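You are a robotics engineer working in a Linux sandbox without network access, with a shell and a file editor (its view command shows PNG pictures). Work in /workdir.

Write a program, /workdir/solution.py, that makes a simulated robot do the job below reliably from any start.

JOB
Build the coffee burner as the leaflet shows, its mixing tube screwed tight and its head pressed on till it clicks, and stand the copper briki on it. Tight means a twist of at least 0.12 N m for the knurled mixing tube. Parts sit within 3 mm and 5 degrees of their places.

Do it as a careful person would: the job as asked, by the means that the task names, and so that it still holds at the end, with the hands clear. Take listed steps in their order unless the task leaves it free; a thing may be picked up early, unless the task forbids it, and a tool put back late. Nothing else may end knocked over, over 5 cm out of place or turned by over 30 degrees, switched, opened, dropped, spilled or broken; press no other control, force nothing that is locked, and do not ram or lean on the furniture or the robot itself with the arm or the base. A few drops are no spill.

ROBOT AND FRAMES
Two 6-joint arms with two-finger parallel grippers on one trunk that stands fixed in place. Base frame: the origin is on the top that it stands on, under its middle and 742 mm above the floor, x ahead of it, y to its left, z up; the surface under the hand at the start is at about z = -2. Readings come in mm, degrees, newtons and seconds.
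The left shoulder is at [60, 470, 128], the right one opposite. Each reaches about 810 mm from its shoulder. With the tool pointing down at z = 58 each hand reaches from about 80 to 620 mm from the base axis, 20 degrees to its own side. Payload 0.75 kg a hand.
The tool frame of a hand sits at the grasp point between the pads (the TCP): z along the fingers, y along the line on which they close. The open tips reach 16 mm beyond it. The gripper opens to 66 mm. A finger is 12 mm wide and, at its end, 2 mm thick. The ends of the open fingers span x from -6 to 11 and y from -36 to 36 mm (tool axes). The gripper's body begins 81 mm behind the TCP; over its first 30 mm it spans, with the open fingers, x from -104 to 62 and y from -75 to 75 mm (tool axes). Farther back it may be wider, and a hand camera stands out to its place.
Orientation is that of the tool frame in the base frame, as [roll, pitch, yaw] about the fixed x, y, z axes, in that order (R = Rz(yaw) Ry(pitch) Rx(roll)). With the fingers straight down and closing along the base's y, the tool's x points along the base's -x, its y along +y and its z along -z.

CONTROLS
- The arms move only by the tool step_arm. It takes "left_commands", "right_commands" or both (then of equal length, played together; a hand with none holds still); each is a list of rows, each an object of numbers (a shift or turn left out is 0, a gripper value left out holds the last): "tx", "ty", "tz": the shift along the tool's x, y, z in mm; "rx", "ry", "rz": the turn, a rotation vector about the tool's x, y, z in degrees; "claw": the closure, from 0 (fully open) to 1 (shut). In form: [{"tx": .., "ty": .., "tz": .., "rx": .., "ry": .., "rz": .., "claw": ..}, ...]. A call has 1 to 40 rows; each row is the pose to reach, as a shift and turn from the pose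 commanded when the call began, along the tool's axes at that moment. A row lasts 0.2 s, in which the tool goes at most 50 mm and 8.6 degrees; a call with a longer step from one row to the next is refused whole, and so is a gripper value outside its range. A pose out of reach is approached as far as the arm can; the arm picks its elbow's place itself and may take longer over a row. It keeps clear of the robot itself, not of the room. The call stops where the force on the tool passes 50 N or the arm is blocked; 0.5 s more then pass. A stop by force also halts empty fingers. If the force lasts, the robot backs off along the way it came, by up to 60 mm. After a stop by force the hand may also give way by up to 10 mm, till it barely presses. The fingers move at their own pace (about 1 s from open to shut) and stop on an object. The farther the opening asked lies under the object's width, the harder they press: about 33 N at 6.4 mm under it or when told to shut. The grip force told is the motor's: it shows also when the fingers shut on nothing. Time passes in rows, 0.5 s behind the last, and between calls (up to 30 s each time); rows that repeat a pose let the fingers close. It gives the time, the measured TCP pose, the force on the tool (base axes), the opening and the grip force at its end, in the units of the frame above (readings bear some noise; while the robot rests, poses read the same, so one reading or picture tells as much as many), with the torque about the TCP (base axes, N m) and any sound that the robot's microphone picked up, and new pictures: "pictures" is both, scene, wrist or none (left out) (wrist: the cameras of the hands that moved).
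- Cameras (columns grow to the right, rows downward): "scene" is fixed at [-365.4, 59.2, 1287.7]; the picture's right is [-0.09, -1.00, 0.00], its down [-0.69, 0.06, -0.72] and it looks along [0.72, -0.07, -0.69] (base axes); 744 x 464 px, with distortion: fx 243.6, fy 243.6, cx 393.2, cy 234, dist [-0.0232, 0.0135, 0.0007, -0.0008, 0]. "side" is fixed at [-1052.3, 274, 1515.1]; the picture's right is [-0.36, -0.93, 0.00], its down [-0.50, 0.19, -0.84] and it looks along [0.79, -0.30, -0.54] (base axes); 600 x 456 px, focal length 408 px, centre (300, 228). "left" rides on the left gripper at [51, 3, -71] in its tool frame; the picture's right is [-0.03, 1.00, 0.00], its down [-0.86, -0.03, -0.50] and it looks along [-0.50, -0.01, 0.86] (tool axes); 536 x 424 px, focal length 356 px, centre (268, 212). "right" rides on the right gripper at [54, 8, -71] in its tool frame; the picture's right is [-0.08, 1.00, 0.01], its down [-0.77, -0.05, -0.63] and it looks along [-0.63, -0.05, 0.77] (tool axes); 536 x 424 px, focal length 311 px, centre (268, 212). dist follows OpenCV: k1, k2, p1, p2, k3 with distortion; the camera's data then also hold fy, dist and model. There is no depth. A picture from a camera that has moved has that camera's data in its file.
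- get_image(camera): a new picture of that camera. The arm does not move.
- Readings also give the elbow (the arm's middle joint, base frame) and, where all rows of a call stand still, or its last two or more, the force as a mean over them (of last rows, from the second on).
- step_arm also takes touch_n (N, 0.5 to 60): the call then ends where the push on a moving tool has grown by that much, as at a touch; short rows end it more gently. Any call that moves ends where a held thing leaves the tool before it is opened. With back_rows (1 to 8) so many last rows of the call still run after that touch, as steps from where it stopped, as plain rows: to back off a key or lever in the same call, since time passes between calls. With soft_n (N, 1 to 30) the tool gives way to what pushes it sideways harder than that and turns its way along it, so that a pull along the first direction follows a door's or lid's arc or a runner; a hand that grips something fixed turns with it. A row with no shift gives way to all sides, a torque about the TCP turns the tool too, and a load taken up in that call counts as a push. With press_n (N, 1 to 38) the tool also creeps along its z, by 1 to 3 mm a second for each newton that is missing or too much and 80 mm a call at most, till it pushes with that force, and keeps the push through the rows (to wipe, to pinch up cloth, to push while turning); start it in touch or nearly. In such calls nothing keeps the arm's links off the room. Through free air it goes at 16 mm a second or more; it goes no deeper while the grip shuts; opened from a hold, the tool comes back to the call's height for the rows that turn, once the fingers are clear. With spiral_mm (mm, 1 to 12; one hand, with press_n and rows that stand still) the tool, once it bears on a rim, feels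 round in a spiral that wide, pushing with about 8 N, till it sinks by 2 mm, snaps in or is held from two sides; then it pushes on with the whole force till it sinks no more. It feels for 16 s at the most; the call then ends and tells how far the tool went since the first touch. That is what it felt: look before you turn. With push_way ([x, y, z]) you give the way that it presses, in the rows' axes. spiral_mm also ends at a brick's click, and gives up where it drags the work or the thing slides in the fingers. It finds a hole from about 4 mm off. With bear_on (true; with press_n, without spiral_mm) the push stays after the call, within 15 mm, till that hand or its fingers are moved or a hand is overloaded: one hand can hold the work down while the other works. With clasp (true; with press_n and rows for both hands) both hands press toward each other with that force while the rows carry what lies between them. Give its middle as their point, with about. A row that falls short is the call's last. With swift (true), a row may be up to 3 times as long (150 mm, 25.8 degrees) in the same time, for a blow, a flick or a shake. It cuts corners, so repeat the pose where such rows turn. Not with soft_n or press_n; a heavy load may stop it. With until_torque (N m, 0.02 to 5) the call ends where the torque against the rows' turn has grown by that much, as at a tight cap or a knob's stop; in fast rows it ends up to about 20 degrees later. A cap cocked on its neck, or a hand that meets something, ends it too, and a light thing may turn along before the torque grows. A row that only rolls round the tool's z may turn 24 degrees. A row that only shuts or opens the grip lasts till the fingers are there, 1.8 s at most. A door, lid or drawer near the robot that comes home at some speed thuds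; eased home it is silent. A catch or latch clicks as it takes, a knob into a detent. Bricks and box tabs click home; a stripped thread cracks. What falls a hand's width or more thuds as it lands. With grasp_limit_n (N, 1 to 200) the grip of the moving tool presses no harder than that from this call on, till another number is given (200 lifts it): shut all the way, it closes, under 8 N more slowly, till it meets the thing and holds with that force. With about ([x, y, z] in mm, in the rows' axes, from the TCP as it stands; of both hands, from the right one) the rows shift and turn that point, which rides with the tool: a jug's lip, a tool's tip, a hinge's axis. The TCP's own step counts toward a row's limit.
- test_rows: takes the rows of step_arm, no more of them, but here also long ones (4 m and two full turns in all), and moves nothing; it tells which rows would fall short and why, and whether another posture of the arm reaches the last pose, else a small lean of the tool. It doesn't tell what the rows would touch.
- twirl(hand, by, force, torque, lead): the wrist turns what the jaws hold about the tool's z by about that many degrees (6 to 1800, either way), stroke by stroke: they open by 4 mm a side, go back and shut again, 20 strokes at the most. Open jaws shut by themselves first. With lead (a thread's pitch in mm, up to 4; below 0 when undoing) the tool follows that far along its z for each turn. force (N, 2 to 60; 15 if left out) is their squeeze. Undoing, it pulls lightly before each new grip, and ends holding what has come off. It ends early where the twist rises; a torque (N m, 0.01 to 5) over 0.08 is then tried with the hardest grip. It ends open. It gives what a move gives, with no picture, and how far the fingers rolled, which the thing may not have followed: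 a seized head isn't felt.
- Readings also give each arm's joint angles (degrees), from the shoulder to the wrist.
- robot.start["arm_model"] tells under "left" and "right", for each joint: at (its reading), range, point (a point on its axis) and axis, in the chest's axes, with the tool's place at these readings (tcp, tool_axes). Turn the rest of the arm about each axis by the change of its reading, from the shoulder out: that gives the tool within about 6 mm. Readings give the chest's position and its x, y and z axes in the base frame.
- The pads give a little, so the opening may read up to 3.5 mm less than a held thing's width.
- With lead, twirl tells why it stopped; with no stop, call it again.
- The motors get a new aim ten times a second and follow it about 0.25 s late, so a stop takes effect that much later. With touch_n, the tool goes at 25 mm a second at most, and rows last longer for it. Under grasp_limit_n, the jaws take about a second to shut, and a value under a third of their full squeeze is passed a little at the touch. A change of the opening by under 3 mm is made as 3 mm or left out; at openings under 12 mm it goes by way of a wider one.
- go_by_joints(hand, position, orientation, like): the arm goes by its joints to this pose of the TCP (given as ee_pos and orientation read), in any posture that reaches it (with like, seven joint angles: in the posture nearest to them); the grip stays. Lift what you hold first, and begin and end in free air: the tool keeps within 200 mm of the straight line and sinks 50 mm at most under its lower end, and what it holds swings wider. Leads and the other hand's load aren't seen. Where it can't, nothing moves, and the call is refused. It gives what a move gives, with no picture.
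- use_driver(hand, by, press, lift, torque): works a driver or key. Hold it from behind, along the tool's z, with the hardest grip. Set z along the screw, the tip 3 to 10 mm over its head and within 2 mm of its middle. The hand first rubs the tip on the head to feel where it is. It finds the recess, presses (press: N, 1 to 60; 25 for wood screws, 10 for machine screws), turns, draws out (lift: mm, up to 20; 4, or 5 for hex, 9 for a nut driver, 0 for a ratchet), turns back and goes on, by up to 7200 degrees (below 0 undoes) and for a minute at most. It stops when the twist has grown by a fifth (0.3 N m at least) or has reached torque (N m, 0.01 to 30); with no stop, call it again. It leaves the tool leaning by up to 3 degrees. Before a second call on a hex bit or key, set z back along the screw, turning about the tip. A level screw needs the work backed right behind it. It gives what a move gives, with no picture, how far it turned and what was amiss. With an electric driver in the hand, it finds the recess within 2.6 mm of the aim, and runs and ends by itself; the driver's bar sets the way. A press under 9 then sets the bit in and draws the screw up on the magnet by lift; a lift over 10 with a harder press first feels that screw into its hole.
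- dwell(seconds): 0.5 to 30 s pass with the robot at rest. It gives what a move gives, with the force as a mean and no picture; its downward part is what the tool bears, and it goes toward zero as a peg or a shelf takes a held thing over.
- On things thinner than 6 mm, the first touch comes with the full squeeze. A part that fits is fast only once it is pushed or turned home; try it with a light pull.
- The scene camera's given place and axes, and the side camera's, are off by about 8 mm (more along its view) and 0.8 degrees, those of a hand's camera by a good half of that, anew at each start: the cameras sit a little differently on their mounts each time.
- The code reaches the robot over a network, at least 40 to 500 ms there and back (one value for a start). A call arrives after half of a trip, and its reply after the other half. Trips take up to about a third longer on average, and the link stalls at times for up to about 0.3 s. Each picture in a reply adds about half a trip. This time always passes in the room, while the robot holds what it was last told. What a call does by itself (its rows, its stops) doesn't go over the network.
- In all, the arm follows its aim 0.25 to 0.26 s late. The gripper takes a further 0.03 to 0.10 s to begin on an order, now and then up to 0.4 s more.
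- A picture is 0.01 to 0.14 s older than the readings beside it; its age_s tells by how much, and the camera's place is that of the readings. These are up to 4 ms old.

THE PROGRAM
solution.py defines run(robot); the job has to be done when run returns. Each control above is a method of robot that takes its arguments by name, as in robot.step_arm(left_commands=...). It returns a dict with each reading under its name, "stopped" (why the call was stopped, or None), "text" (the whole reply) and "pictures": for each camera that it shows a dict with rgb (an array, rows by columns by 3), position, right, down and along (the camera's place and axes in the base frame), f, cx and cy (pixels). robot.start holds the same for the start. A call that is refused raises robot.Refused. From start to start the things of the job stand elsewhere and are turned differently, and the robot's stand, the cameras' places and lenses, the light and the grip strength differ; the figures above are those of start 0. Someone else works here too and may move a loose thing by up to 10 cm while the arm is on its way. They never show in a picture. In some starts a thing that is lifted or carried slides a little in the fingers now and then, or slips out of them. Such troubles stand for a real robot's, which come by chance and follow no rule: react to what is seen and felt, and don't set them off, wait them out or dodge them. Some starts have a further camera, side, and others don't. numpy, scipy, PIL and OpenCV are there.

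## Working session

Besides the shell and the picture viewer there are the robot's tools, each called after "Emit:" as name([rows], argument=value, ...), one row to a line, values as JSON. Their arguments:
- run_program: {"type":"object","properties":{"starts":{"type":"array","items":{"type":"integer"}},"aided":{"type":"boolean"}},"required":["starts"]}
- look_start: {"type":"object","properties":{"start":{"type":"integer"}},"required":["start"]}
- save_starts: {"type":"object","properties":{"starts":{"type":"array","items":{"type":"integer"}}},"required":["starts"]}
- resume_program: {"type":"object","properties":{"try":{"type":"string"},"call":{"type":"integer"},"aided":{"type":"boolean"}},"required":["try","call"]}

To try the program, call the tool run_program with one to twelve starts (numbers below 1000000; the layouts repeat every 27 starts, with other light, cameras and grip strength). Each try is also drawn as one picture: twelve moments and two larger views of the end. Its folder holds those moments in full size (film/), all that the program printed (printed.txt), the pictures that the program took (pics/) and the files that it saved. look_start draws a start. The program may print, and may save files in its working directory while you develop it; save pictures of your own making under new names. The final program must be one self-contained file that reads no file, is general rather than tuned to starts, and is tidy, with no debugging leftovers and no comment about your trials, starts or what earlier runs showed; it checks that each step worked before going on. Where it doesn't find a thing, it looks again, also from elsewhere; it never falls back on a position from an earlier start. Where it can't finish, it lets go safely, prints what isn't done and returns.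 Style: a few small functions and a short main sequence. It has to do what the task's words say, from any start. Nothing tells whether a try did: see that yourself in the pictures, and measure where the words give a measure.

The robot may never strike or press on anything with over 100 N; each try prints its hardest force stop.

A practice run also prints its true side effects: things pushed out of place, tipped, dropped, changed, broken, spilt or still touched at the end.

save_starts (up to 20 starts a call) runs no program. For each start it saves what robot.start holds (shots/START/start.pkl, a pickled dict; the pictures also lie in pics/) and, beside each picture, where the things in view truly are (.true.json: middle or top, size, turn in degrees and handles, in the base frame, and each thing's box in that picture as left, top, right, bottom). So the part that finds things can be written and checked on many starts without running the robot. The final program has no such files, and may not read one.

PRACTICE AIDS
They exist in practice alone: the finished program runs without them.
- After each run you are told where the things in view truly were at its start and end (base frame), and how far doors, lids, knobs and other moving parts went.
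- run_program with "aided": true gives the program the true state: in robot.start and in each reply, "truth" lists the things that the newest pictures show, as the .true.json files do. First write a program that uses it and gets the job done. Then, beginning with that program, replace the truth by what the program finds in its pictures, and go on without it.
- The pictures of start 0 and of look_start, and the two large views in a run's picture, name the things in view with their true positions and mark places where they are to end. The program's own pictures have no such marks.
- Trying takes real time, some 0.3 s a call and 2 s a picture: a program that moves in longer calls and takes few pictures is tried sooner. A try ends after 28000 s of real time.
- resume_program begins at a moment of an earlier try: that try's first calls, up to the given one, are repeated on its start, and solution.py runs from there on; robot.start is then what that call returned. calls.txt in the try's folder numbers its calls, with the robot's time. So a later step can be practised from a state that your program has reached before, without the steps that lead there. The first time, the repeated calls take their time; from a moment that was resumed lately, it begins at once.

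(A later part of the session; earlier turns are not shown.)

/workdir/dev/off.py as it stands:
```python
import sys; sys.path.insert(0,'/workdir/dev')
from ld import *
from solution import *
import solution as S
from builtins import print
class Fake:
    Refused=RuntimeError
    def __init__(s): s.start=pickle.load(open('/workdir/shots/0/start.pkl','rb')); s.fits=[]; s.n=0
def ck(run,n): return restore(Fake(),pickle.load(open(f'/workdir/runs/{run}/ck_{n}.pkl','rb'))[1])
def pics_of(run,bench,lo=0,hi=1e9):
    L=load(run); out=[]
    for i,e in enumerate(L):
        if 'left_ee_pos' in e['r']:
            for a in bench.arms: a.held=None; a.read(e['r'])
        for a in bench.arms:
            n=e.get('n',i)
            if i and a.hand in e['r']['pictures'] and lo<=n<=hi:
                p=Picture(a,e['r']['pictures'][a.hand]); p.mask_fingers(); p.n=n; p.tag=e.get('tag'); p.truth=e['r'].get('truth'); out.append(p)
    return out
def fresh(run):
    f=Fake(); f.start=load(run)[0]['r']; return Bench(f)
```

```bash
cd /workdir; cat src/f_find.py src/g_plan.py
```

```text
# ---------------------------------------------------------------- finding things

Looks = namedtuple('Looks', 'tint girth levels ways good sure')
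WHITE, DARK, BRASS, COPPER = (-1, 0, 2), (-1, 0, 0.3), (0.5, 0.4, -1), (1, -0.5, -0.5)
ON_SIDE = [turn @ rot('y', np.pi / 2) @ up(-20) for turn in turns(16)]
ON_FACE = [turn @ rot('x', s * np.pi / 2) @ up(-40) for turn in turns(24) for s in (1, -1)]
ON_HANDLE = [turn @ rot('x', s * 1.6) @ rot('z', s * -0.21) @ up(-30) for turn in turns(16) for s in (1, -1)]
# For each kind: the weights of red, green and blue that set it off from the table, the widest patch of that tint
# (pixels) and the heights at which to seek it, the ways in which it may rest on the table, and the shares of its
# outline that make a good match and a sure one.
LOOKS = {'body': Looks(WHITE, 401, [91], turns(16), 0.45, 0.54),
         'leaflet': Looks(WHITE, 601, [5], [rot('z', angle) for angle in np.linspace(-0.9, 0.9, 37)], 0, 0),
         'briki': Looks(COPPER, 201, [10, 35, 50], turns(16) + ON_HANDLE, 0.45, 0.57),
         'cap': Looks(DARK, 71, [10], turns(1), 0.55, 0.72),
         'head': Looks(WHITE, 71, [14], turns(1), 0.42, 0.56),
         'rack': Looks(DARK, 41, [30, 48, 66], turns(36), 0.45, 0.57),
         'tube': Looks(BRASS, 61, [11], ON_SIDE, 0.42, 0.58),
         'rest': Looks(DARK, 31, [2], ON_FACE, 0.55, 0.75)}
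GRID = box(range(-140, 560, 4), range(-560, 560, 4), [0]).reshape(-1, 280, 3)
LOOKOUTS = [(10, 160, 320), (45, 160, 320), (80, 160, 320), (112, 160, 320),
            (106, 270, 290), (82, 340, 280), (62, 340, 280), (40, 270, 300)]


def survey(bench, arm):
    """Pictures of the arm's half of the table from high above it, each time from somewhat other places."""
    pics = []
    if not arm.held:
        arm.set_opening(OPEN)
    for lookout in LOOKOUTS:
        bench.travel(arm, overhead(arm.hand, *lookout) + bench.rng.uniform(-1, 1, 6) * (0.08, 0, 0, 0, 0, 0.3))
        pics.append(arm.picture())
    return pics


def table_tone(pics):
    """The colour that fills most of the space between the arms."""
    tones = []
    for pic in pics:
        pixels = pic.project(apply(inv(pic.pose), box(range(0, 350, 20), range(-340, 340, 20), [0])))
        tones.append(sample(pic.colour, pixels)[sample(pic.free, pixels, cv2.INTER_NEAREST) > 0])
    return np.median(np.vstack(tones), 0)


def resting(thing, way):
    return up(-apply(way, thing.shape.corners)[:, 2].min()) @ way


def tint_field(bench, pics, thing, *unmasked):
    """A function that tells how much the thing's tint stands out at points in space, on average over the pictures."""
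    looks, layers = LOOKS[thing.kind], []
    for pic in pics:
        scene = bench.scene(pic.arm, pic.pose, thing, *unmasked)
        free = pic.without([apply(T, piece) for shape, T in scene for piece in shape.pieces])
        tint = ((pic.colour - pic.arm.table_tone) @ np.float32(looks.tint)).clip(0)
        layers.append((pic, inv(pic.pose), free, cv2.morphologyEx(tint, cv2.MORPH_TOPHAT, np.ones([looks.girth] * 2))))

    def field(points):
        total, count = 0, 0.3
        for pic, back, free, tint in layers:
            seen = apply(back, points)
            pixels = pic.project(seen)
            weight = sample(free, pixels, cv2.INTER_NEAREST) * (400 / norm(seen, axis=2)) ** 2
            total, count = total + weight * sample(tint, pixels), count + weight
        return total / count

    return field


def likelihood(thing, points):
    """A part is sought first near where it was last known to be, or else between the arms; the leaflet, ahead."""
    if thing.kind == 'leaflet':
        return points[..., 0] > 100
    if thing.pose is None:
        return 1 / (1 + (points[..., 1] / 500) ** 6)
    return 0.2 + 0.8 / (1 + (norm((points - thing.pose[:3, 3])[..., :2], axis=-1) / 220) ** 4)


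def table_poses(bench, pics, thing):
    """For the three spots on the table where the thing's sections stand out most: its poses, the likeliest first."""
    shape, looks, field = thing.shape, LOOKS[thing.kind], tint_field(bench, pics, thing)
    ways = [resting(thing, way) for way in looks.ways]
    ring = 12 + 0.15 * (shape.high - shape.low)[:2].min()
    reach = int(norm(apply(ways[0], shape.corners)[:, :2], axis=1).max() + ring) // 4 * 4
    steps, scores = range(-reach, reach + 1, 4), np.zeros((len(ways), *GRID.shape[:2]))
    for height in bench.size * np.array(looks.levels):
        tint = field(GRID + (bench.table + height) * UP)
        for way, score in zip(ways, scores):
            points = apply(inv(way), box(steps, steps, [height]))
            gap = np.where(points[:, 0] < 80, shape.gaps(points).min(1), np.inf).reshape(len(steps), -1)
            inside, around = gap < 2, (gap > 4) & (gap < ring)
            kernel = inside / max(1, inside.sum()) - around / around.sum()
            score += cv2.filter2D(tint, -1, kernel, borderType=cv2.BORDER_CONSTANT)
    scores *= likelihood(thing, GRID)
    for _ in range(3):
        near = norm(GRID - GRID.reshape(-1, 3)[scores.max(0).argmax()], axis=2) < 20
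        spots, best = GRID[near][scores[:, near].argmax(1)], scores[:, near].max(1)
        print('      tint', round(best.max() / len(looks.levels), 1))  # DEBUG
        yield [frame(spots[k] + bench.table * UP) @ ways[k] for k in np.argsort(-best)]
        scores[:, cv2.dilate(near.astype(np.uint8), np.ones((7, 7))) > 0] = -np.inf


def odd_poses(bench, pics, thing, under):
    """The same for a thing that lies on or leans against another: poses of any tilt, jostled till they fit."""
    field, rng, inner, outer = tint_field(bench, pics, thing, under), bench.rng, thing.shape.inner, thing.shape.outer
    cloud = np.vstack([inner, outer]) - inner.mean(0)
    space = np.vstack([GRID + (bench.table + height) * UP for height in range(2, 70, 8)])
    weight = likelihood(thing, space)
    if under is bench.body:
        space, weight = space + 93 * bench.size * UP, norm((space - under.pose[:3, 3])[..., :2], axis=2) < 60
    scores = cv2.blur(field(space), (5, 5)) * weight
    for _ in range(3):
        spot = space.reshape(-1, 3)[scores.argmax()]
        poses, best = np.c_[np.tile(spot, (150, 1)), rng.normal(0, 2, (150, 3))], np.zeros(150)
        for step in np.geomspace(10, 0.4, 200):
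            new = poses + rng.normal(0, step, poses.shape) * np.repeat([1, 0.05], 3)
            points = cloud @ Rotation.from_rotvec(-new[:, 3:]).as_matrix() + new[:, None, :3]
            inside, outside = np.split(field(points), [len(inner)], axis=1)
            fits = (inside * (points[:, :len(inner), 2] > bench.table - 2)).mean(1) - outside.mean(1) / 4
            poses[fits > best], best = new[fits > best], np.maximum(fits, best)
        print('      odd tint', round(scores.max(), 1), round(best.max(), 1))  # DEBUG
        yield [frame(p[:3], p[3:]) @ frame(-inner.mean(0)) for p in poses[np.argsort(-best)[:32:4]]]
        scores[norm(space - spot, axis=2) < 60] = 0


def sight(bench, pic, camera, thing, pose):
    """The share of a thing's outline that this picture would show with the camera at another pose."""
    T = inv(camera) @ pose
    seen = outline(thing.shape, pic, T, bench.scene(pic.arm, camera, thing))[0]
    return len(seen) / len(thing.shape.edges(inv(T)[:3, 3])[0])


def darkness(pic, thing, pose):
    """For a black part, how well it stands out darkly from its surroundings at this pose (0 to 1)."""
    pixels = pic.project(apply(inv(pic.pose) @ pose, thing.shape.inner))
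    around = pixels + 20 * np.array([turn[:2, 0] for turn in turns(len(pixels))])
    inside, outside = [((sample(pic.colour, p) - pic.arm.table_tone) @ DARK > 25).mean() for p in (pixels, around)]
    return min(1, inside + 0.25, 1.8 - 1.3 * outside) if thing.kind in ('rest', 'cap') else 1


def plausibility(bench, thing, pose):
    """Lower for a pot rest at a pose inside something else or far from where it was, as dark edges may mimic one."""
    gaps = bench.gaps(apply(pose, thing.shape.inner), thing)
    return (gaps > -3).mean() * likelihood(thing, pose[:3, 3]) ** 0.4 if thing.kind == 'rest' else 1


def best_match(bench, pics, thing, poses, doubt):
    """Fits these poses at one spot to the pictures that show it best. Gives the best mean score and its pose."""
    shares = np.array([np.mean([sight(bench, pic, pic.pose, thing, pose) for pose in poses[::5]]) for pic in pics])
    order = np.argsort(-shares ** 2 / [apart(pic.pose, poses[0]) for pic in pics])
    pics = [pics[k] for k in order if shares[k] > 0.5 * shares.max()]
    if shares.max() < 0.2:
        return 0, poses[0]

    def rate(pose, count):
        middle = frame(apply(pose, thing.shape.pieces[0].mean(0)))
        cov = spread(pose, (doubt, doubt, doubt / 3, doubt / 500, doubt / 500, 0.13), middle)
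        fits = [bench.match(pic, thing, pose, cov) for pic in pics[:count]]
        best = max(fits, key=lambda f: f[2])[0]
        level = frame((*best[:2, 3], pose[2, 3]), unframe(best @ inv(pose))[3:] * UP) @ frame(-pose[:3, 3]) @ pose
        scores = [score * darkness(pic, thing, T) for pic, (T, _, score) in zip(pics, fits)]
        return np.mean(scores) * plausibility(bench, thing, level), level

    finalists = sorted((rate(pose, 2) for pose in poses), key=lambda r: -r[0])[:5]
    return max((rate(pose, 5) for _, pose in finalists), key=lambda r: r[0])


def search(bench, pics, thing, places=(), doubt=5):
    """Finds a thing at one of these places, or else anywhere: the first clear match, or the best fair one."""
    looks, best = LOOKS[thing.kind], (0, None)
    fallen = thing.taken_from is not None or thing.kind == 'rest'
    odd = [odd_poses(bench, pics, thing, under) for under in (bench.rack, bench.body) if fallen]
    for poses in chain([[pose] for pose in places if pose is not None], table_poses(bench, pics, thing), *odd):
        found = best_match(bench, pics, thing, poses, doubt)
        print('   search', thing.kind, round(found[0], 2), found[1][:3, 3], found[1][2, :3])  # DEBUG
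        best = max(best, found, key=lambda match: match[0])
        if best[0] > looks.sure:
            break
    if best[0] < looks.good - 0.08:
        raise Trouble(f'the {thing.kind} is not found')
    thing.lost = False
    bench.set_pose(thing, best[1])


def find_knob(bench, pics):
    """Turns the body's pose by quarter turns till its dark knob is on the side where the pictures show it."""
    def contrast(pic, pose):
        across = bench.size * box((67, 71), (-10, 0, 10), [81.5])
        pixels = pic.project(apply(inv(pic.pose) @ pose @ rot('z', -np.pi / 4), across))
        left, knob, right = sample(pic.colour, pixels).reshape(2, 3, 3).mean((0, 2))
        return max(0, min(left, right) - knob) * sample(pic.free, pixels, cv2.INTER_NEAREST).all()

    poses = [bench.body.pose @ turn for turn in turns(4)]
    print('   knob', [round(sum(contrast(pic, pose) for pic in pics)) for pose in poses])  # DEBUG
    bench.set_pose(bench.body, max(poses, key=lambda pose: sum(contrast(pic, pose) for pic in pics)))


def look(bench, pic, thing, sigmas, axes=None):
    """Updates a thing's pose from a picture or, if that does not show it well, from others taken nearby."""
    arm, middle, failed = pic.arm, apply(thing.pose, thing.shape.pieces[0].mean(0)), []
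    enough, face = (0.35, UP / 110) if thing is bench.body else (0.8, thing.pose[:3, 1] / 60)

    def merit(q):
        camera = forward(arm.hand, q) @ arm.eye
        face_on = abs((camera[:3, 3] - middle) @ face) if thing.kind in ('body', 'rest') else 1
        novelty = min([1] + [apart(camera, other) / 100 for other in failed])
        return min(1, face_on, sight(bench, pic, camera, thing, thing.pose) / enough) * novelty

    while len(failed) < 3:
        if failed or merit(arm.q) < 0.6:
            postures = bench.viewpoints(arm, middle, (150, 220), 0.25)
            bench.travel(arm, max(postures or [arm.q], key=lambda q: merit(q) - 0.12 * unlike(q, arm.q)))
            pic = arm.picture()
        pose, _, score = bench.match(pic, thing, thing.pose, spread(thing.pose, sigmas, axes))
        print(f'   #{pic.n} look', thing.kind, round(score, 2), pose[:3, 3] - thing.pose[:3, 3], np.degrees(unframe(pose @ inv(thing.pose))[3:]), round(merit(arm.q), 2))  # DEBUG
        if score > LOOKS[thing.kind].good:
            bench.set_pose(thing, pose)
            return pic
        failed.append(pic.pose)
    thing.lost = True
    raise Trouble(f'the {thing.kind} is not seen where it should be')


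def look_for_neck(bench, pic):
    """Turns the tube's pose end for end if that fits the picture clearly better."""
    tube = bench.tube
    poses = tube.pose, tube.pose @ up(34 * bench.size) @ rot('x', np.pi)
    (as_thought, _), (turned, pose) = [best_match(bench, [pic], tube, [pose], 3) for pose in poses]
    print('   neck', round(as_thought, 2), round(turned, 2))  # DEBUG
    if turned > as_thought + 0.08:
        tube.pose = pose


def look_in_hand(bench, pic):
    """Sees how the held thing has settled between the fingers."""
    thing = pic.arm.held
    covs = [spread(thing.pose, (1.5, 0.4, slide, 0.008, turn, 0.03), pic.arm.pose @ up(8))
            for slide, turn in ((1.5, 0.025), (6, 0.06))]
    settled, slid = [bench.match(pic, thing, thing.pose, cov) for cov in covs]
    pose, _, score = slid if slid[2] > settled[2] + 0.075 else settled
    print(f'   #{pic.n} in hand', thing.kind, round(score, 2), pose[:3, 3] - thing.pose[:3, 3], np.degrees(unframe(pose @ inv(thing.pose))[3:]))  # DEBUG
    if score > 0.25:
        bench.set_pose(thing, pose)


def look_at_body(bench, pic, turn=0.04):
    return look(bench, pic, bench.body, (4, 4, 1, 0.003, 0.003, turn), bench.body.pose @ up(100))


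def look_from_above(bench, arm, thing):
    """Looks at the body from nearly straight above, so that the picture shows much of this thing."""
    top, pic = apply(bench.body.pose, 95 * UP), arm.picture()

    def fault(q):
        camera = forward(arm.hand, q) @ arm.eye
        return norm(camera[:2, 3] - top[:2]) - 300 * sight(bench, pic, camera, thing, thing.pose)

    bench.travel(arm, min(bench.viewpoints(arm, top, (240, 300)) or [arm.q], key=fault))
    return look_at_body(bench, arm.picture(), 0.15)


def look_for_knob(bench):
    find_knob(bench, [look_from_above(bench, bench.arms[int(bench.body.pose[1, 3] < 0)], bench.body)])


def find_rack(bench, pics):
    """Finds the rack together with the pot rests that stand in it."""
    rack, racked = bench.rack, [rest for rest in bench.rests if rest.slot is not None]
    pieces = rack.shape.pieces + [piece + rest.slot for rest in racked for piece in rest.shape.pieces]
    whole = Thing('rack', Shape(pieces, step=3), rack.pose)
    for rest in racked:
        rest.pose = None
    try:
        search(bench, pics, whole, [rack.pose])
    except Trouble:
        if rack.pose is None:
            raise
    rack.pose, rack.lost = whole.pose, False
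    for rest in racked:
        rest.pose = rack.pose @ frame(rest.slot)


def find_leaflet(bench, pics):
    bench.leaflet.pose = next(table_poses(bench, pics, bench.leaflet))[0]


def find_lost(bench):
    """Searches the table for all that is not known to be in its place."""
    bench.rack.lost |= any(rest.lost for rest in bench.rests) and any(rest.slot is not None for rest in bench.rests)
    missing = [thing for thing in bench.kit if thing.lost]
    if not missing:
        return
    pics = bench.overview or [pic for arm in bench.arms for pic in survey(bench, arm)]
    bench.overview = []
    find_leaflet(bench, pics)
    try:
        for thing in missing:
            if thing is bench.rack:
                find_rack(bench, pics)
            else:
                search(bench, pics, thing, [thing.pose, thing.taken_from, *[T for T, _ in sockets_for(bench, thing)]])
            if thing is bench.body:
                find_knob(bench, pics)
    except Trouble:
        for thing in missing:  # the one that is not found may have been taken for another
            thing.lost = True
        raise
    report(bench, pics)  # DEBUG


def get_bearings(bench):
    """Looks over the table, finds the body and calibrates the cameras and the arms."""
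    pics = []
    for arm in bench.arms:
        own = survey(bench, arm)
        calibrate_eye(arm, own)
        arm.table_tone = table_tone(own)
        pics += own
    search(bench, pics, bench.body, doubt=18)
    find_leaflet(bench, pics)
    find_knob(bench, pics + calibrate(bench))
    for rest, y in zip(bench.rests, (-54, -18, 18, 54)):
        rest.slot = bench.size * np.array([0, y, 5])
    for thing in bench.kit:
        thing.lost = thing.pose is None and thing.slot is None
    bench.overview = pics


# ---------------------------------------------------------------- choosing the next move

Grasp = namedtuple('Grasp', 'pose width gap cost')  # pose: the tool in the part's frame; gap: the opening before
Move = namedtuple('Move', 'cost arm grasp start goal seat')  # seat: the goal in the body's frame, or None

BRUSH = -5  # how far a hand that has to put something down may be in the way of its neighbours
ROUND = ('tube', 'head', 'cap')
LEANS = [0, 12, -12, 25, -25, 41, -41, 49, -49]
STEEP = [70, -70, 90, -90, 110, -110, 130, -130]
# The ways to take each part, at size 1: the width between the pads, the point between them, how far the finger
# tips reach past that point, the sides to take it from, the leans about the closing line, the play and a cost.
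GRIPS = dict(
    tube=[(22, (0, 0, 20), 7, turns(1), LEANS + STEEP, 14, 0),
          (22, (0, 0, 20), 5, turns(1), LEANS, 10, 2),
          (40, (0, 0, 20), 7, [rot('x', np.pi / 2), rot('x', -np.pi / 2)], [0], 12, 2)],
    head=[(42.4, (0, 0, 8.5), 4.5, turns(1), LEANS, 14, 0)],
    cap=[(43.6, (0, 0, 10.4), 4.5, turns(1), LEANS, 14, 0)],
    rest=[(42.5, (-14.5, 0, 66), 10, turns(4)[1::2], LEANS, 10, 0),
          (4, (0, 0, 60), 8, turns(2), LEANS, 12, 2.5),
          (4, (0, 0, 60), 3, turns(2), LEANS[5:], 12, 7),
          (14, (0, 0, 42), 5, turns(4)[1::2], LEANS[3:], 12, 5),
          (14, (0, 0, 42), -2.6, turns(4)[1::2], LEANS[5:], 12, 7),
          (14, (0, 0, 42), -0.4, turns(4)[1::2], STEEP, 12, 7)],
    briki=[(52, (0, 0, 61.5), 11, turns(16), LEANS, 18, 0),
           (53, (0, 0, 24), 7, [rot('z', angle) for angle in (1.78, 1.36, -1.36, -1.78)], LEANS[5:], 18, 4)])


def grasps(bench, thing):
    for width, point, past, sides, leans, play, cost in GRIPS[thing.kind]:
        gap = min(OPEN, width * bench.size + play)
        balls = hand_balls(gap)
        for side, lean in product(sides, np.radians(leans)):
            pose = frame(bench.size * np.array(point)) @ side @ rot('y', np.pi + lean) @ frame(past * UP - TIP)
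            if (thing.shape.gaps(apply(pose, balls[:, :3])).min(1) - balls[:, 3]).min() > 2:
                yield Grasp(pose, width * bench.size, gap, cost)


def present_grasp(arm):
    return Grasp(inv(arm.hold), arm.opening, arm.gap, 0)


def tip_height(thing, pose, tool, opening):
    """How far the finger tips stay above what a thing at this pose rests on."""
    return apply(tool, np.vstack(fingers(opening)))[:, 2].min() - apply(pose, thing.shape.corners)[:, 2].min()


def stance(bench, arm, grasp, thing, pose):
    """The cost of bringing a grasp down on a thing at this pose, and the pose, turned to suit if the thing is round."""
    options = []
    for turn in turns(24 if thing.kind in ROUND else 1):
        T = pose @ turn @ grasp.pose
        if T[2, 2] < -0.62 and tip_height(thing, pose @ turn, T, grasp.gap) > -1:
            qs = [inverse(arm.hand, T), inverse(arm.hand, up(50) @ T)]
            options.append((max(map(strain, qs)) + 2 * np.arccos(min(1, -T[2, 2])) ** 2, pose @ turn, qs))
    best = np.inf, pose
    for cost, pose, qs in sorted(options, key=lambda option: option[0]):
        if cost + 0.3 < best[0]:
            gap = min(bench.room(arm, q, thing, grasp.gap) for q in qs)
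            if gap > (BRUSH if arm.held else 0.5):
                best = min(best, (cost + (3 / gap if gap > 1 else 5 - 2 * gap), pose), key=lambda option: option[0])
    return best[0] + grasp.cost / 2, best[1]


def free_spots(bench, thing):
    """Clear places on the table between the arms."""
    spots = box(np.arange(50, 301, 50), np.arange(-300, 301, 50), [bench.table])
    room = np.min([bench.gaps(spots + height * UP, thing) for height in (5, 70)], 0)
    return [frame(spot) for spot in spots[room > 50]]


def free_sockets(bench):
    seats = [turn @ frame(bench.size * np.array([50, 0, 89.7])) for turn in turns(4)]
    return [seat for seat in seats if all(rest.seat is None or apart(rest.seat, seat) > 10 for rest in bench.rests)]


def sockets_for(bench, thing):
    return [(bench.body.pose @ seat, seat) for seat in free_sockets(bench) if thing.kind == 'rest']


def table_places(bench, thing):
    ways = dict(tube=turns(1) + ON_SIDE[::3], briki=turns(4), rest=ON_FACE[::7]).get(thing.kind, turns(1))
    places = [(spot @ resting(thing, way), None) for spot in free_spots(bench, thing) for way in ways]
    return places[::3] if thing.kind == 'rest' else places


def next_move(bench, thing, seat):
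    """The first move of the easiest way to bring a thing to its seat, by two stopovers at most."""
    keys = [(arm, present_grasp(arm)) for arm in bench.arms if arm.held]
    holding = bool(keys)
    keys += product(bench.arms, grasps(bench, thing))

    def weigh(pose):
        costs, poses = zip(*[stance(bench, arm, grasp, thing, pose) for arm, grasp in keys])
        return np.array(costs), poses

    first, starts = (np.where(np.arange(len(keys)), np.inf, 0), [thing.pose]) if holding else weigh(thing.pose)
    first = first + [sum(3 for hand, T in thing.misses if hand == a.hand and norm(T - g.pose) < 3) for a, g in keys]
    places, tables, sockets = [], [], sockets_for(bench, thing)
    for more, enough in (([(bench.body.pose @ seat, seat)], 8), (sockets, 25), (table_places(bench, thing), 0)):
        places += more
        tables += [weigh(pose) for pose, _ in more]
        costs = np.array([table[0] for table in tables])
        hops = (costs[:, None] + costs).min(2) + 3
        total = first + costs + np.r_[0, np.minimum(hops[0], (hops + hops[0]).min(1))[1:]][:, None]
        if more and total.min() < enough or first.min() == np.inf:
            break
    place, key = np.unravel_index(total.argmin(), total.shape)
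    return Move(total.min(), *keys[key], starts[key], tables[place][1][key], places[place][1])


def next_rest(bench):
    """The hardest free socket, while the others can still serve as stopovers, and the rest that suits it best."""
    rests, sockets = [rest for rest in bench.rests if rest.seat is None], free_sockets(bench)
    costs = np.array([[next_move(bench, rest, seat).cost for rest in rests] for seat in sockets])
    hardest = np.where(np.isfinite(costs), costs, 0).max(1).argmax()
    return rests[costs[hardest].argmin()], sockets[hardest]


def ways_out(bench, thing):
    """The shifts along the table that best take a thing into the open, each with a cost."""
    points = apply(thing.pose, thing.shape.inner)

    def crowding(shift):
        gaps = [bench.gaps(points + share * shift + UP, thing).min() for share in (0, 0.2, 0.5, 1)]
        outward = norm(((points.mean(0) + shift)[:2] - (210, 0)) / (190, 430))
        return 3 * outward ** 4 - min(gaps[3], 40) / 5 - 3 * min(*gaps, 0)

    shifts = [length * way[:3, 0] for way in turns(24) for length in (40, 70, 100)]
    return sorted([(crowding(shift), shift) for shift in shifts], key=lambda option: option[0])[:24]


def drag_starts(bench, thing, shift):
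    """Random spots for the finger tips, with their strokes and costs: behind a thing and, less sure, on its top."""
    points, way, gap = apply(thing.pose, thing.shape.inner), shift / norm(shift), bench.rng.uniform(10, 20)
    line = points.mean(0) - np.arange(120, -20, -2)[:, None] * way
    behind = line[(norm((line[:, None] - points)[..., :2], axis=2).min(1) < gap).argmax()]
    column = bench.rng.choice(points) + np.arange(70)[:, None] * UP
    top = column[thing.shape.gaps(apply(inv(thing.pose), column)).min(1) < 0][-1]
    return (np.r_[behind[:2], bench.table], shift + gap * way, 0), (top, shift, 5)


def best_drag(bench, thing):
    """The arm, the tool's pose in the thing's frame and the stroke that best bring a thing into the open."""
    def room(arm, tool):
        q = inverse(arm.hand, tool)
        return bench.room(arm, q, thing, 0) if strain(q) < 3 else 0

    options, balls = [], hand_balls(0)
    for (cost, shift), arm, _ in product(ways_out(bench, thing), bench.arms, range(25)):
        for tip, stroke, doubt in drag_starts(bench, thing, shift):
            spin, lean, cant = bench.rng.uniform(-1, 1, 3) * (np.pi, 0.6, 0.35)
            tool = frame(tip) @ rot('z', spin) @ rot('y', np.pi + lean) @ rot('x', cant) @ frame(-TIP)
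            clear = thing.shape.gaps(apply(inv(thing.pose) @ up(doubt) @ tool, balls[:, :3])).min(1) > balls[:, 3]
            if clear.all() and room(arm, tool) > 2:
                gap = min(room(arm, frame(step) @ tool) for step in (45 * UP, stroke / 3, stroke / 1.5, stroke))
                if gap > 2:
                    fault = cost + doubt + 20 / gap + abs(lean) + bench.rng.normal()
                    options.append((fault, arm, inv(thing.pose) @ tool, stroke))
    if not options:
        raise Trouble(f'the {thing.kind} is out of reach')
    return min(options, key=lambda option: option[0])[1:]


def roll_range(bench, arm):
    """The longest free run of the last joint's angles with the hand upright on the tube."""
    q, runs = inverse(arm.hand, bench.body.pose @ up(116 * bench.size) @ rot('y', np.pi)), [[]]
    for q[5] in np.radians(np.arange(-150, 151, 10)):
        above = inverse(arm.hand, up(45) @ forward(arm.hand, q))
        if all(strain(p) < np.inf and bench.clearance(arm, p, 36, [bench.tube, bench.head]) > 4 for p in (q, above)):
            runs[-1].append(q[5])
        else:
            runs.append([])
    return max(runs, key=len)


def upright_hand(bench):
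    """The arm that works best straight over the burner, and the angles to which its last joint can go there."""
    arm, rolls = max([(arm, roll_range(bench, arm)) for arm in bench.arms],
                     key=lambda option: len(option[1]) - norm(shoulder(option[0].hand) - bench.body.pose[:3, 3]) / 30)
    if len(rolls) < 6:
        raise Trouble('no hand has room over the burner')
    return arm, rolls
```

```bash
cd /workdir; cat src/h_skill.py src/i_main.py; cat src/x_dev.py
```

```text
# ---------------------------------------------------------------- handling the parts

ENTRY = dict(tube=6.5, head=3, cap=7.5, rest=22, briki=0)  # how deep each part drops into its seat
TIGHT = 0.12  # N m


def overhang(thing, tool, opening):
    """How far open fingers must draw back before they can rise without catching under an arm or a handle."""
    balls = np.vstack([hand_balls(opening) + np.r_[height * tool[2, :3], 0] for height in range(0, 45, 3)])
    for back in (0, *range(9, 30, 3)):
        points = apply(inv(thing.pose) @ tool @ up(-0.7 * back), balls[:, :3])
        if (thing.shape.gaps(points).min(1) > balls[:, 3]).all():
            return back
    return 0


def descend(bench, arm, tool, across, back=0):
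    clear = tool @ up(-back)
    bench.travel(arm, inverse(arm.hand, up(40) @ clear))
    for goal, bounds in ((up(18) @ clear, (2, 4)), (up(4) @ clear, (across, 1.7)), (tool, (across, 1))):
        arm.slide(goal)
        arm.settle(goal, 10 * UP, *bounds)
    print('   #%d down' % arm.robot.n, unframe(inv(tool) @ arm.pose) * np.repeat([1, 57.3], 3))  # DEBUG


def land(arm, tool):
    """Sinks in small steps toward a tool pose till something bears the hand. Gives its height over that pose."""
    before, height = np.inf, arm.pose[2, 3] - tool[2, 3]
    while height < before - 0.6:
        if height < -8:
            raise Trouble(f'there is nothing under the {arm.hand} hand')
        arm.sink(np.clip(height + 1, 2, 6))
        before, height = height, arm.pose[2, 3] - tool[2, 3]
        print('      #%d land' % arm.robot.n, round(height, 1), (arm.held.pose - tool @ arm.hold)[:2, 3] if arm.held else '')  # DEBUG
    return height


def grip(arm, thing, width):
    arm.set_opening(0)
    arm.grip = arm.opening
    print('   #%d grip' % arm.robot.n, arm.opening, round(arm.opening - width, 1))  # DEBUG
    if not max(1, width - 8) < arm.opening < width + 3:
        raise Trouble(f'the fingers did not close on the {thing.kind}')


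def release(arm, back=0):
    """Takes the load off, opens as wide as before the grip and rises."""
    arm.press(0)
    arm.held = None
    arm.set_opening(arm.gap)
    if back:
        arm.slide(arm.pose @ up(-back))
    arm.slide(up(40) @ arm.pose)


def look_down(bench, arm, thing, tool):
    """Takes the hand over a tool pose at a thing, and looks at the thing from there."""
    bench.travel(arm, inverse(arm.hand, up(45) @ tool))
    tilt = 0.008 if np.abs(thing.pose[2, :3]).max() > 0.998 else 0.03
    return look(bench, arm.picture(), thing, (5, 5, 2, tilt, tilt, 0.1))


def pick(bench, arm, thing, grasp):
    """Grips a thing, unless a last look shows that this grasp no longer suits. Tells whether it did."""
    planned, thing.seat = thing.pose, None
    arm.set_opening(grasp.gap)
    pic = look_down(bench, arm, thing, planned @ grasp.pose)
    if thing is bench.tube:
        look_for_neck(bench, pic)
    tool, flat = thing.pose @ grasp.pose, tip_height(thing, planned, planned @ grasp.pose, grasp.gap) < 1.7
    q = inverse(arm.hand, up(4 * flat) @ tool)
    if apart(thing.pose, planned) > 8 or strain(q) == np.inf or bench.room(arm, q, thing) < 0:
        return False
    descend(bench, arm, up(4 * flat) @ tool, 1.0, overhang(thing, tool, arm.gap))
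    if flat:
        land(arm, tool)
        thing.pose = up(tip_height(thing, thing.pose, arm.pose, arm.opening)) @ thing.pose
    grip(arm, thing, grasp.width)
    hold = inv(arm.pose) @ thing.pose
    hold[1, 3] -= (hold @ grasp.pose)[1, 3]
    arm.held, arm.hold, thing.taken_from, thing.slot = thing, hold, thing.pose, None
    return True


def hover(bench, arm, pose):
    """Joints that hold a thing at this pose. A pot rest, which would merge with its dark socket, is held aside."""
    for shift in product((25, 0), (28, -28), [0] * (arm.held.kind == 'rest')):
        q = inverse(arm.hand, pose @ frame(shift) @ inv(arm.hold))
        if strain(q) < 3 and bench.clearance(arm, q) > 8:
            return q
    return inverse(arm.hand, pose @ inv(arm.hold))


def carry(bench, arm, goal, seated):
    """Takes the held thing over its goal, sees how it is held and where the body is, and puts it down if it can."""
    thing, seat = arm.held, inv(bench.body.pose) @ goal
    entry = ENTRY[thing.kind] * bench.size * seated
    for aside in (0, 2.5, -2.5, 5.5, -5.5):
        bench.travel(arm, hover(bench, arm, up(entry + 25) @ goal))
        pic = arm.picture()
        look_in_hand(bench, pic)
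        if seated:
            last = look_at_body(bench, pic)
            if last is not pic:
                look_in_hand(bench, last)
            goal = bench.body.pose @ seat
        tool = goal @ inv(arm.hold)
        q = inverse(arm.hand, tool)
        if strain(q) == np.inf or bench.room(arm, q, thing) < BRUSH:
            return
        bench.travel(arm, inverse(arm.hand, up(entry + 25) @ tool))
        if feel_in(arm, frame(aside * np.cross(UP, tool[:3, 1])) @ goal, entry):
            return let_go(bench, arm, goal, seat if seated else None)
        arm.slide(up(25) @ arm.pose)
    raise Trouble(f'the {thing.kind} does not go into its seat')


def gives_way(arm, force):
    """Tells whether the held thing goes deeper under a push, as it does not while it stands on a rim."""
    height = arm.pose[2, 3]
    arm.press(force)
    sunk = height - arm.pose[2, 3]
    print('      #%d gives' % arm.robot.n, force, round(sunk, 1))  # DEBUG
    arm.press(0)
    return sunk > 1.3 or arm.clicked


def feel_in(arm, goal, entry):
    """Lowers the held thing to a pose, wiggling it into a seat that is `entry` deep. Tells whether it got there."""
    tool = goal @ inv(arm.hold)
    arm.slide(up(entry + 4) @ tool)
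    arm.settle(up(entry + 3.5) @ tool, arm.hold[:3, 3], 0.5, 2.2)
    print('   #%d over' % arm.robot.n, arm.held.pose[:3, 3] - goal[:3, 3], np.degrees(unframe(arm.held.pose @ inv(goal))[3:]))  # DEBUG
    for radius in (0, 1.5, 2.5, 2.0):
        if radius:
            arm.wiggle(arm.held.pose[:3, 3], goal[:3, 3], radius)
        print('   sunk', radius)  # DEBUG
        height = land(arm, tool)
        deep = height < max(4, entry / 2 * (radius > 1.5)) or not entry
        if gives_way(arm, 21 + 2 * radius) if arm.held.kind == 'head' else deep:
            return True
        if height > entry / 2 and norm((arm.held.pose - goal)[:2, 3]) > 3:
            break
    return False


def let_go(bench, arm, pose, seat):
    thing = arm.held
    release(arm, overhang(thing, arm.pose, arm.gap))
    thing.pose = pose
    if seat is not None:
        check_seat(bench, arm, thing, seat)


def check_seat(bench, arm, thing, seat):
    """Looks whether a part that was just let go sits where it belongs."""
    thing.seat = seat
    if bench.clearance(arm, arm.q, OPEN) > 3:
        arm.set_opening(OPEN)
    pic = look_from_above(bench, arm, thing) if thing is bench.briki else look_at_body(bench, arm.picture(), 0.15)
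    thing.seat = None
    look(bench, pic, thing, (2, 2, 2, 0.008, 0.008, 0.06) if thing is bench.briki else (2, 2, 2, 0.03, 0.03, 0.03))
    off = unframe(inv(bench.body.pose @ seat) @ thing.pose)
    print('   seat', thing.kind, off * np.repeat([1, 57.3], 3))  # DEBUG
    play = 7 if thing is bench.briki else 3
    if norm(off[:2]) > play or abs(off[2]) > 6 or norm(off[3:5]) > 0.12 or abs(off[5]) > 0.2:
        raise Trouble(f'the {thing.kind} does not sit right')
    thing.seat = inv(bench.body.pose) @ thing.pose if thing is bench.briki else seat


def set_down(bench, arm):
    """Puts what the hand holds on a free spot of the table, the same way up as it was found."""
    thing = arm.held
    way = resting(thing, frame(turn=unframe(thing.taken_from)[3:]))
    options = [stance(bench, arm, present_grasp(arm), thing, spot @ turn @ way)
               for spot in free_spots(bench, thing) for turn in turns(4)]
    carry(bench, arm, min(options, key=lambda option: option[0])[1], False)


def drag(bench, thing):
    """Sets the shut finger tips down behind or on a thing and slides it into the open."""
    arm, hold, stroke = best_drag(bench, thing)
    mark(bench, f'drag {thing.kind} {arm.hand} {apply(thing.pose @ hold, TIP)} {stroke}')  # DEBUG
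    look_down(bench, arm, thing, up(7) @ thing.pose @ hold)
    arm.set_opening(0)
    descend(bench, arm, up(7) @ thing.pose @ hold, 1.5)
    land(arm, thing.pose @ hold)
    arm.slide(frame(stroke - 2 * UP) @ arm.pose)
    arm.slide(up(45) @ arm.pose)


def mount(bench, thing, seat):
    """Brings a part to its seat, a pose in the body's frame."""
    for _ in range(8):
        if thing.seat is not None and apart(thing.seat, seat) < 10:
            return
        move = next_move(bench, thing, seat)
        mark(bench, f'{thing.kind} cost {move.cost:.1f} {move.arm.hand} lean {np.degrees(np.arccos(-move.grasp.pose[2, 2])):.0f} w {move.grasp.width:.1f} to {move.goal[:3, 3]}')  # DEBUG
        if move.cost == np.inf:
            thing.lost = True
            if move.arm.held:
                set_down(bench, move.arm)
            elif thing.slot is None and thing.seat is None:
                drag(bench, thing)
            raise Trouble(f'no grasp suited the {thing.kind} as it was')
        thing.misses.append((move.arm.hand, move.grasp.pose))
        thing.pose = move.start
        if not move.arm.held and pick(bench, move.arm, thing, move.grasp):
            move.arm.slide(up(45) @ move.arm.pose)
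        if move.arm.held:
            carry(bench, move.arm, move.goal, move.seat is not None)
        thing.misses.pop()
    raise Trouble(f'the {thing.kind} takes too many moves')


def come_over(bench, arm, roll, opening, height, tip):
    """Brings the point `tip` of the upright hand onto the burner's axis."""
    def tool():
        q = inverse(arm.hand, bench.body.pose @ up(height * bench.size) @ rot('y', np.pi))
        return forward(arm.hand, np.r_[q[:5], roll]) @ frame(-np.array(tip))

    arm.set_opening(opening)
    bench.travel(arm, inverse(arm.hand, up(45) @ tool()))
    look_at_body(bench, arm.picture(), 0.15)
    descend(bench, arm, tool(), 0.7)


def screw_stroke(arm, end, idle, force):
    """Turns the gripped tube, bearing down so that the body stays put. Gives the highest twist that it kept up."""
    floor, twists, heavy = arm.pose[2, 3] - 6, [0.05] * 4, 0
    arm.press(force)
    while arm.q[5] < end and arm.pose[2, 3] > floor and heavy < 14 and np.mean(twists[-4:]) < 0.28:
        level = max(np.mean(twists[-3:]), twists[-1] - 0.025)
        twists.append(arm.roll(0.02 if level > 0.1 else 0.07 if level > 0.045 else 0.17) - idle)
        heavy += level > 0.1
    print('      stroke', force, round(idle, 3), np.mean(twists[4:]).round(3), (100 * np.array(twists[-16:])).round().astype(int), len(twists), heavy, round(arm.pose[2, 3] - floor, 1))  # DEBUG
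    return np.convolve(twists, [0.25] * 4).max()


def tighten(bench):
    """Screws the tube down its stud till it takes far more than the asked twist, or clearly more again and again."""
    mount(bench, bench.tube, up(95 * bench.size))
    arm, rolls = upright_hand(bench)
    mark(bench, f'tighten {arm.hand} {len(rolls)}')  # DEBUG
    force, excess = 15, 0
    for _ in range(6 + 250 // len(rolls)):
        come_over(bench, arm, rolls[0], 36, 116, (0, 0, 0))
        idle = np.mean([arm.roll(0.025) for _ in range(9)][1:])
        grip(arm, bench.tube, 22 * bench.size)
        body, height = bench.body.pose, arm.pose[2, 3]
        twist = screw_stroke(arm, rolls[-1] - 0.17, idle, force)
        fingers_slid = arm.pose[2, 3] < height - 4
        release(arm)
        look_at_body(bench, arm.picture(), 0.2)
        body_turned = abs(unframe(inv(body) @ bench.body.pose)[5]) > 0.07
        force = np.clip(force + (6 if body_turned else -3 if fingers_slid else 0), 9, 27)
        excess = excess + twist - TIGHT if twist > TIGHT else 0
        if excess > 0.15:
            print('      tight ', round(idle, 3), excess)  # DEBUG
            bench.tube.seat = up(91.4 * bench.size)
            return
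    raise Trouble('the tube does not come tight')


def press_head(bench):
    """Starts the head on the tube's neck and presses it with the finger tips, ever harder, till it has clicked."""
    if not bench.clicked:
        mount(bench, bench.head, up(127.5 * bench.size))
    arm, rolls = upright_hand(bench)
    mark(bench, f'press {arm.hand} {len(rolls)}')  # DEBUG
    come_over(bench, arm, np.median(rolls), 16 * bench.size, 143, TIP)
    arm.sink(10)
    for force in (12, 20, 27, 33, 38, 42):
        home = bench.clicked
        arm.press(20 if home else force)
        print('      press', force, arm.robot.last[arm.hand + '_force'], (inv(bench.body.pose) @ arm.pose @ up(15.5))[:3, 3] / bench.size)  # DEBUG
        if home:
            break
    arm.press(0)
    arm.slide(up(45) @ arm.pose)
    if not bench.clicked:
        bench.head.seat = None
        raise Trouble('the head does not click on')
    bench.head.seat = up(124 * bench.size)


def stand_briki(bench):
    """Stands the briki on the pot rests and shifts it till it is central, its handle beside the knob."""
    briki, seat = bench.briki, up(158.9 * bench.size)
    for tolerance in np.linspace(1.3, 2.2, 7):
        mount(bench, briki, seat)
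        shift = inv(briki.seat) @ seat
        if norm(shift[:2, 3]) < tolerance and abs(unframe(shift)[5]) < 0.05:
            return
        move = next_move(bench, briki, seat)
        mark(bench, f'briki nudge {move.cost:.1f} {move.arm.hand}')  # DEBUG
        shallow = move.grasp._replace(pose=up(4) @ move.grasp.pose)  # on the flat of the pads, the rim stays level
        if move.cost < np.inf and pick(bench, move.arm, briki, shallow):
            feel_in(move.arm, briki.taken_from @ shift, 0)
            let_go(bench, move.arm, briki.taken_from @ shift, seat)
    raise Trouble('the briki does not come to stand centrally')


def back_off(bench):
    """After a mishap: lets go of what is not being carried, and lifts the hands clear of what stopped them."""
    stopped = not all(arm.aim_known for arm in bench.arms)
    for arm in bench.arms:
        arm.aim_known = not stopped  # a stop resets the commanded poses of both arms
        if arm.pose[2, 3] < 250:
            arm.press(0)
            if not arm.held and 1 < arm.opening < arm.gap - 3:
                arm.set_opening(arm.gap)
            ways = [(0, 0, 35), *bench.rng.uniform((-20, -20, 10), (20, 20, 30), (12 * stopped, 3))]
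            arm.slide(max([frame(way) @ arm.pose for way in ways],
                          key=lambda T: min(15, bench.clearance(arm, inverse(arm.hand, T))) + T[2, 3] / 5))


# ---------------------------------------------------------------- the job

def persist(bench, step):
    """Does a step. After a mishap it backs off, finds what has gone astray and tries again."""
    for attempt in range(20):
        try:
            if attempt:
                back_off(bench)
                find_lost(bench)
            step(bench)
            return True
        except Exception as trouble:
            print('Mishap:', trouble)
            mishap(bench, attempt)  # DEBUG
    return False


def withdraw(bench):
    """Sets down what is still held and takes both hands clear."""
    for arm in sorted(bench.arms, key=lambda arm: -abs(arm.q[0])):
        if arm.held:
            set_down(bench, arm)
        bench.park(arm)


def run(robot):
    bench = Bench(robot)
    steps = [('find the body', get_bearings),
             ('find the parts', find_lost),
             ('screw the tube on tight', tighten),
             ('press the head on', press_head),
             ('lay the cap on', lambda b: mount(b, b.cap, up(131.5 * b.size))),
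             *[(f'fit pot rest {n}', lambda b: mount(b, *next_rest(b))) for n in (1, 2, 3, 4)],
             ('find the knob', look_for_knob),
             ('stand the briki on', stand_briki)]
    while steps and persist(bench, steps[0][1]):
        steps.pop(0)
    persist(bench, withdraw)
    undone = ', '.join(name for name, _ in steps)
    print(f'Not done: {undone}' if undone else 'The burner is built and the briki is on it.')


# ---------------------------------------------------------------- dev harness
import pickle, os, time, traceback
_print, _out = print, []
def print(*a):
    _out.append(' '.join(map(str, a)))
    if str(a[0]).startswith(('Mishap', 'Not done', 'The burner', 'Traceback', 'calls')) or not BENCH or not isinstance(BENCH[0].arms[0].robot, Rec): _print(*a)
np.set_printoptions(precision=2, suppress=True, linewidth=200)


class Rec:
    def __init__(s, robot):
        s.robot, s.start, s.Refused, s.log, s.n, s.fits = robot, robot.start, robot.Refused, [], 0, []
        s.keep('start', {}, robot.start)

    def keep(s, name, kw, r):
        c = {k: v for k, v in r.items() if k != 'pictures'}
        c['pictures'] = {k: dict(p, rgb=cv2.imencode('.png', np.ascontiguousarray(p['rgb']))[1]) for k, p in r.get('pictures', {}).items()}
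        s.log.append(dict(name=name, kw=kw, r=c, n=s.n))
        s.last = r

    def __getattr__(s, name):
        if name.startswith('__'): raise AttributeError(name)
        def call(**kw):
            if BENCH: STATES[s.n] = pickle.dumps(state(BENCH[0]))
            r = getattr(s.robot, name)(**kw)
            s.n += 1
            s.keep(name, kw, r)
            for l in r['text'].split('\n'):
                if l.startswith(('sound', 'heard')): print('   #%d' % s.n, l)
            return r
        return call


def state(bench):
    things = [bench.body, bench.tube, bench.head, bench.cap, bench.briki, bench.rack, *bench.rests, bench.leaflet]
    return dict(size=bench.size, table=bench.table, things=[{k: v for k, v in t.__dict__.items() if k != 'shape'} for t in things],
                arms=[{k: (things.index(v) if k == 'held' and v else v) for k, v in a.__dict__.items() if k != 'robot'} for a in bench.arms])


def restore(robot, st):
    robot.start = dict(robot.start, pictures={h: dict(right=[1, 0, 0], down=[0, 1, 0], along=[0, 0, 1], position=[0, 0, 0]) for h in SIDE})
    bench = Bench(robot)
    bench.size, bench.table, bench.shapes = st['size'], st['table'], make_shapes(st['size'])
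    things = [bench.body, bench.tube, bench.head, bench.cap, bench.briki, bench.rack, *bench.rests, bench.leaflet]
    for t, d in zip(things, st['things']):
        t.__dict__.update(d); t.shape = bench.shapes.get(t.kind, t.shape)
    for a, d in zip(bench.arms, st['arms']):
        a.__dict__.update(d); a.held = None if d['held'] is None else things[d['held']]
    return bench


def mark(bench, name):
    R = bench.arms[0].robot
    print(f'== #{R.n} {name}')


BENCH, STATES = [], {}
_init = Bench.__init__
def init(self, robot):
    _init(self, robot); BENCH[:] = [self]
Bench.__init__ = init
_match = Bench.match
def match(self, pic, thing, guess, cov):
    r = _match(self, pic, thing, guess, cov)
    R = self.arms[0].robot
    R.fits.append(dict(n=pic.n, kind=thing.kind, cam=pic.pose, guess=guess, cov=cov, pose=r[0], score=r[2], size=self.size, opening=pic.opening, eye=pic.arm.eye,
                       others=[(t.kind, t.pose) for t in self.others(thing)]))
    return r
Bench.match = match
_picture = Arm.picture
def picture(self, *a):
    p = _picture(self, *a); p.n = self.robot.n
    return p
Arm.picture = picture


def mishap(bench, attempt):
    R = bench.arms[0].robot
    print('   !! #%d' % R.n, [l for l in R.last['text'].split('\n') if not l.startswith(('left_', 'right_', 'chest', 'time', 'head pan'))], [a.opening for a in bench.arms])
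    import sys
    if not isinstance(sys.exc_info()[1], Trouble): print('Traceback', traceback.format_exc()[-500:])
    R.mishaps = R.__dict__.get('mishaps', 0) + 1
    if R.mishaps > MAX_MISHAPS: raise RuntimeError('too many mishaps')


def report(bench, pics):
    R = bench.arms[0].robot
    tr = {}
    for e in R.log[pics[0].n - R.n - 1:]:
        for t in e['r'].get('truth', []): tr[t['name']] = t
    print('   truth', {k: (t['centre'], t['yaw'], t['tilt']) for k, t in tr.items()})


def from_truth(bench, kinds=None, since=0):
    R = bench.arms[0].robot
    tr = {}
    for e in R.log[since:]:
        for t in e['r'].get('truth', []): tr[t['name']] = t
    s = bench.size
    for name, thing in (('burner body', bench.body), ('knurled mixing tube', bench.tube), ('burner head', bench.head), ('flame cap', bench.cap), ('copper briki', bench.briki), ('pot rest rack', bench.rack), ('leaflet', bench.leaflet)):
        if name not in tr or (kinds and thing.kind not in kinds): continue
        t = tr[name]
        T = frame((*t['centre'][:2], bench.table)) @ rot('z', np.radians(t['yaw']))
        if thing.kind == 'tube' and t['tilt'] > 45: T = T @ frame((-20 * s, 0, 11 * s)) @ rot('y', np.pi / 2)
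        if thing.kind == 'briki': T = T @ frame((-40 * s, 0, 0))
        if thing.kind == 'leaflet': T = T @ rot('z', np.pi / 2) @ frame((-t['size'][1] / 2, 0, 0))
        thing.pose = T
        if thing.kind == 'rack':
            for k, r in enumerate(bench.rests): r.pose = T @ frame(s * np.array([0, 36 * (k - 1.5), 5]))


_rows = Arm.rows
def rows(self, aims, claw=None):
    """practice only: lets a carried thing fall, to exercise the recovery"""
    t = self.held
    if t and INJECT.get(t.kind, 0) > t.__dict__.setdefault('drops', np.random.default_rng(int(abs(t.pose[0, 3]) * 1e6)).random()) and claw is None:
        rng = BENCH[0].__dict__.setdefault('r2', np.random.default_rng(int(abs(BENCH[0].size) * 1e9)))
        far = t.__dict__.setdefault('far', rng.uniform(22, 42) if rng.random() < 0.45 else rng.uniform(50, 190))
        d = [apart(forward(self.hand, a + self.offset + sag(self.q)) @ self.hold, t.taken_from) for a in aims]
        if max(d) > far:
            k = int(np.argmax(np.array(d) > far)); t.drops = t.__dict__.get('drops', 0) + 1; del t.far
            kick = inverse(self.hand, forward(self.hand, aims[k]) @ frame((rng.choice([-8, 8]), 0, 0), (0, rng.uniform(-0.12, 0.12), 0)))
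            _rows(self, list(aims[:k + 1]) + [kick]); self.held = None
            _rows(self, [kick] * 2, 1 - self.gap / OPEN); r = _rows(self, [kick] * 3, 1)
            print('   #%d INJECTED' % self.robot.n, t.kind, round(far))
            t.lost = True
            raise Trouble('practice drop')
    return _rows(self, aims, claw)
Arm.rows = rows


def run(robot):
    R = Rec(robot)
    t0 = time.process_time()
    try:
        if RESUME:
            R.n, st = pickle.load(open(RESUME, 'rb')) if isinstance(RESUME, str) else (RESUME[1], pickle.loads(pickle.load(open(f'/workdir/runs/{RESUME[0]}/states.pkl', 'rb'))[RESUME[1]]))
            experiment(restore(R, st))
        else:
            job(R)
    except Exception:
        print('Traceback', traceback.format_exc()[-500:])
    finally:
        print('calls', R.n, 'cpu', round(time.process_time() - t0))
        open('out.txt', 'w').write('\n'.join(_out))
        STATES[R.n] = pickle.dumps(state(BENCH[0])); pickle.dump(STATES, open('states.pkl', 'wb'))
        pickle.dump(R.log, open('log.pkl', 'wb')); pickle.dump(R.fits, open('fits.pkl', 'wb'))
```

```bash
cd /workdir; wc -l runs/054_start291/calls.txt; sed -n '1,3p;118,123p;210,216p' runs/054_start291/calls.txt | cut -c1-150; cat dev/why.py; cat dev/o.sh; grep -E '^==|Mishap' runs/054_start291/out.txt | cut -c1-160
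```

```text
384 runs/054_start291/calls.txt
1 1.4 s step_arm
2 2.3 s go_by_joints
3 4.4 s step_arm
118 294.1 s step_arm
119 297.8 s step_arm
120 298.0 s get_image
121 298.2 s get_image
122 298.4 s get_image
123 299.6 s dwell
210 489.2 s get_image
211 494.2 s step_arm
212 498.1 s step_arm
213 498.2 s get_image
214 520.2 s step_arm
215 520.4 s get_image
216 522.6 s step_arm
import sys; sys.path.insert(0,'/workdir/dev')
from off import *
def at(run,n): return restore(Fake(),pickle.loads(pickle.load(open(f'/workdir/runs/{run}/states.pkl','rb'))[n]))
def why(b,thing,top=8):
    out=[]
    for arm in b.arms:
        for g in grasps(b,thing):
            for turn in turns(24 if thing.kind in ROUND else 1):
                T=thing.pose@turn@g.pose
                if T[2,2]<-0.5 and abs(T[2,1])<0.3:
                    qs=[inverse(arm.hand,T),inverse(arm.hand,up(50)@T)]
                    st=max(map(strain,qs))
                    if st<np.inf:
                        bl=hand_balls(g.gap); gg=MAST.gaps(apply(T,bl[:,:3]))-bl[:,3:]; i,j=np.unravel_index(gg.argmin(),gg.shape)
                        out.append((round(min(b.clearance(arm,q,g.gap,[thing]) for q in qs),1),arm.hand,round(g.width),round(np.degrees(np.arccos(-T[2,2]))),round(T[2,1],2),round(st,1),round(gg.min(),1),bl[i].round().tolist(),j))
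    for o in sorted(out)[::-1][:top]: print(*o)
if __name__=='__main__':
    b=at(sys.argv[1],int(sys.argv[2])); print([np.degrees(a.offset).round(1) for a in b.arms],b.body.pose[:3,3]); why(b,getattr(b,sys.argv[3]),14)
#!/bin/bash
# o.sh 033_217 FROM-PATTERN [TO-PATTERN]
r=${1/_/_start}
grep -v -e ' land ' -e 'truth' -e 'sunk 0' -e ' tint' -e 'search rest 0.[0-3]' -e 'joints allow.*\]"\] \[' /workdir/runs/$r/out.txt | cut -c1-170 | sed -n "/$2/,/${3:-XXXX}/p"
== #93 tube cost inf left lean 0 w 21.5 to [151.94   8.13  87.66]
== #93 drag tube left [ 1.54  0.27 36.45] [49.5 49.5  0. ]
Mishap: no grasp suited the tube as it was
== #145 tube cost inf left lean 0 w 21.5 to [151.94   8.13  87.66]
== #145 drag tube left [-2.66 -5.18  9.48] [64.67 26.79  0.  ]
Mishap: no grasp suited the tube as it was
== #195 tube cost inf left lean 0 w 21.5 to [151.94   8.13  87.66]
== #195 drag tube left [-4.52 -5.19  6.13] [64.67 26.79  0.  ]
Mishap: no grasp suited the tube as it was
== #247 tube cost inf left lean 0 w 21.5 to [151.94   8.13  87.66]
== #247 drag tube left [-3.57 -1.57  1.59] [64.67 26.79  0.  ]
Mishap: no grasp suited the tube as it was
```

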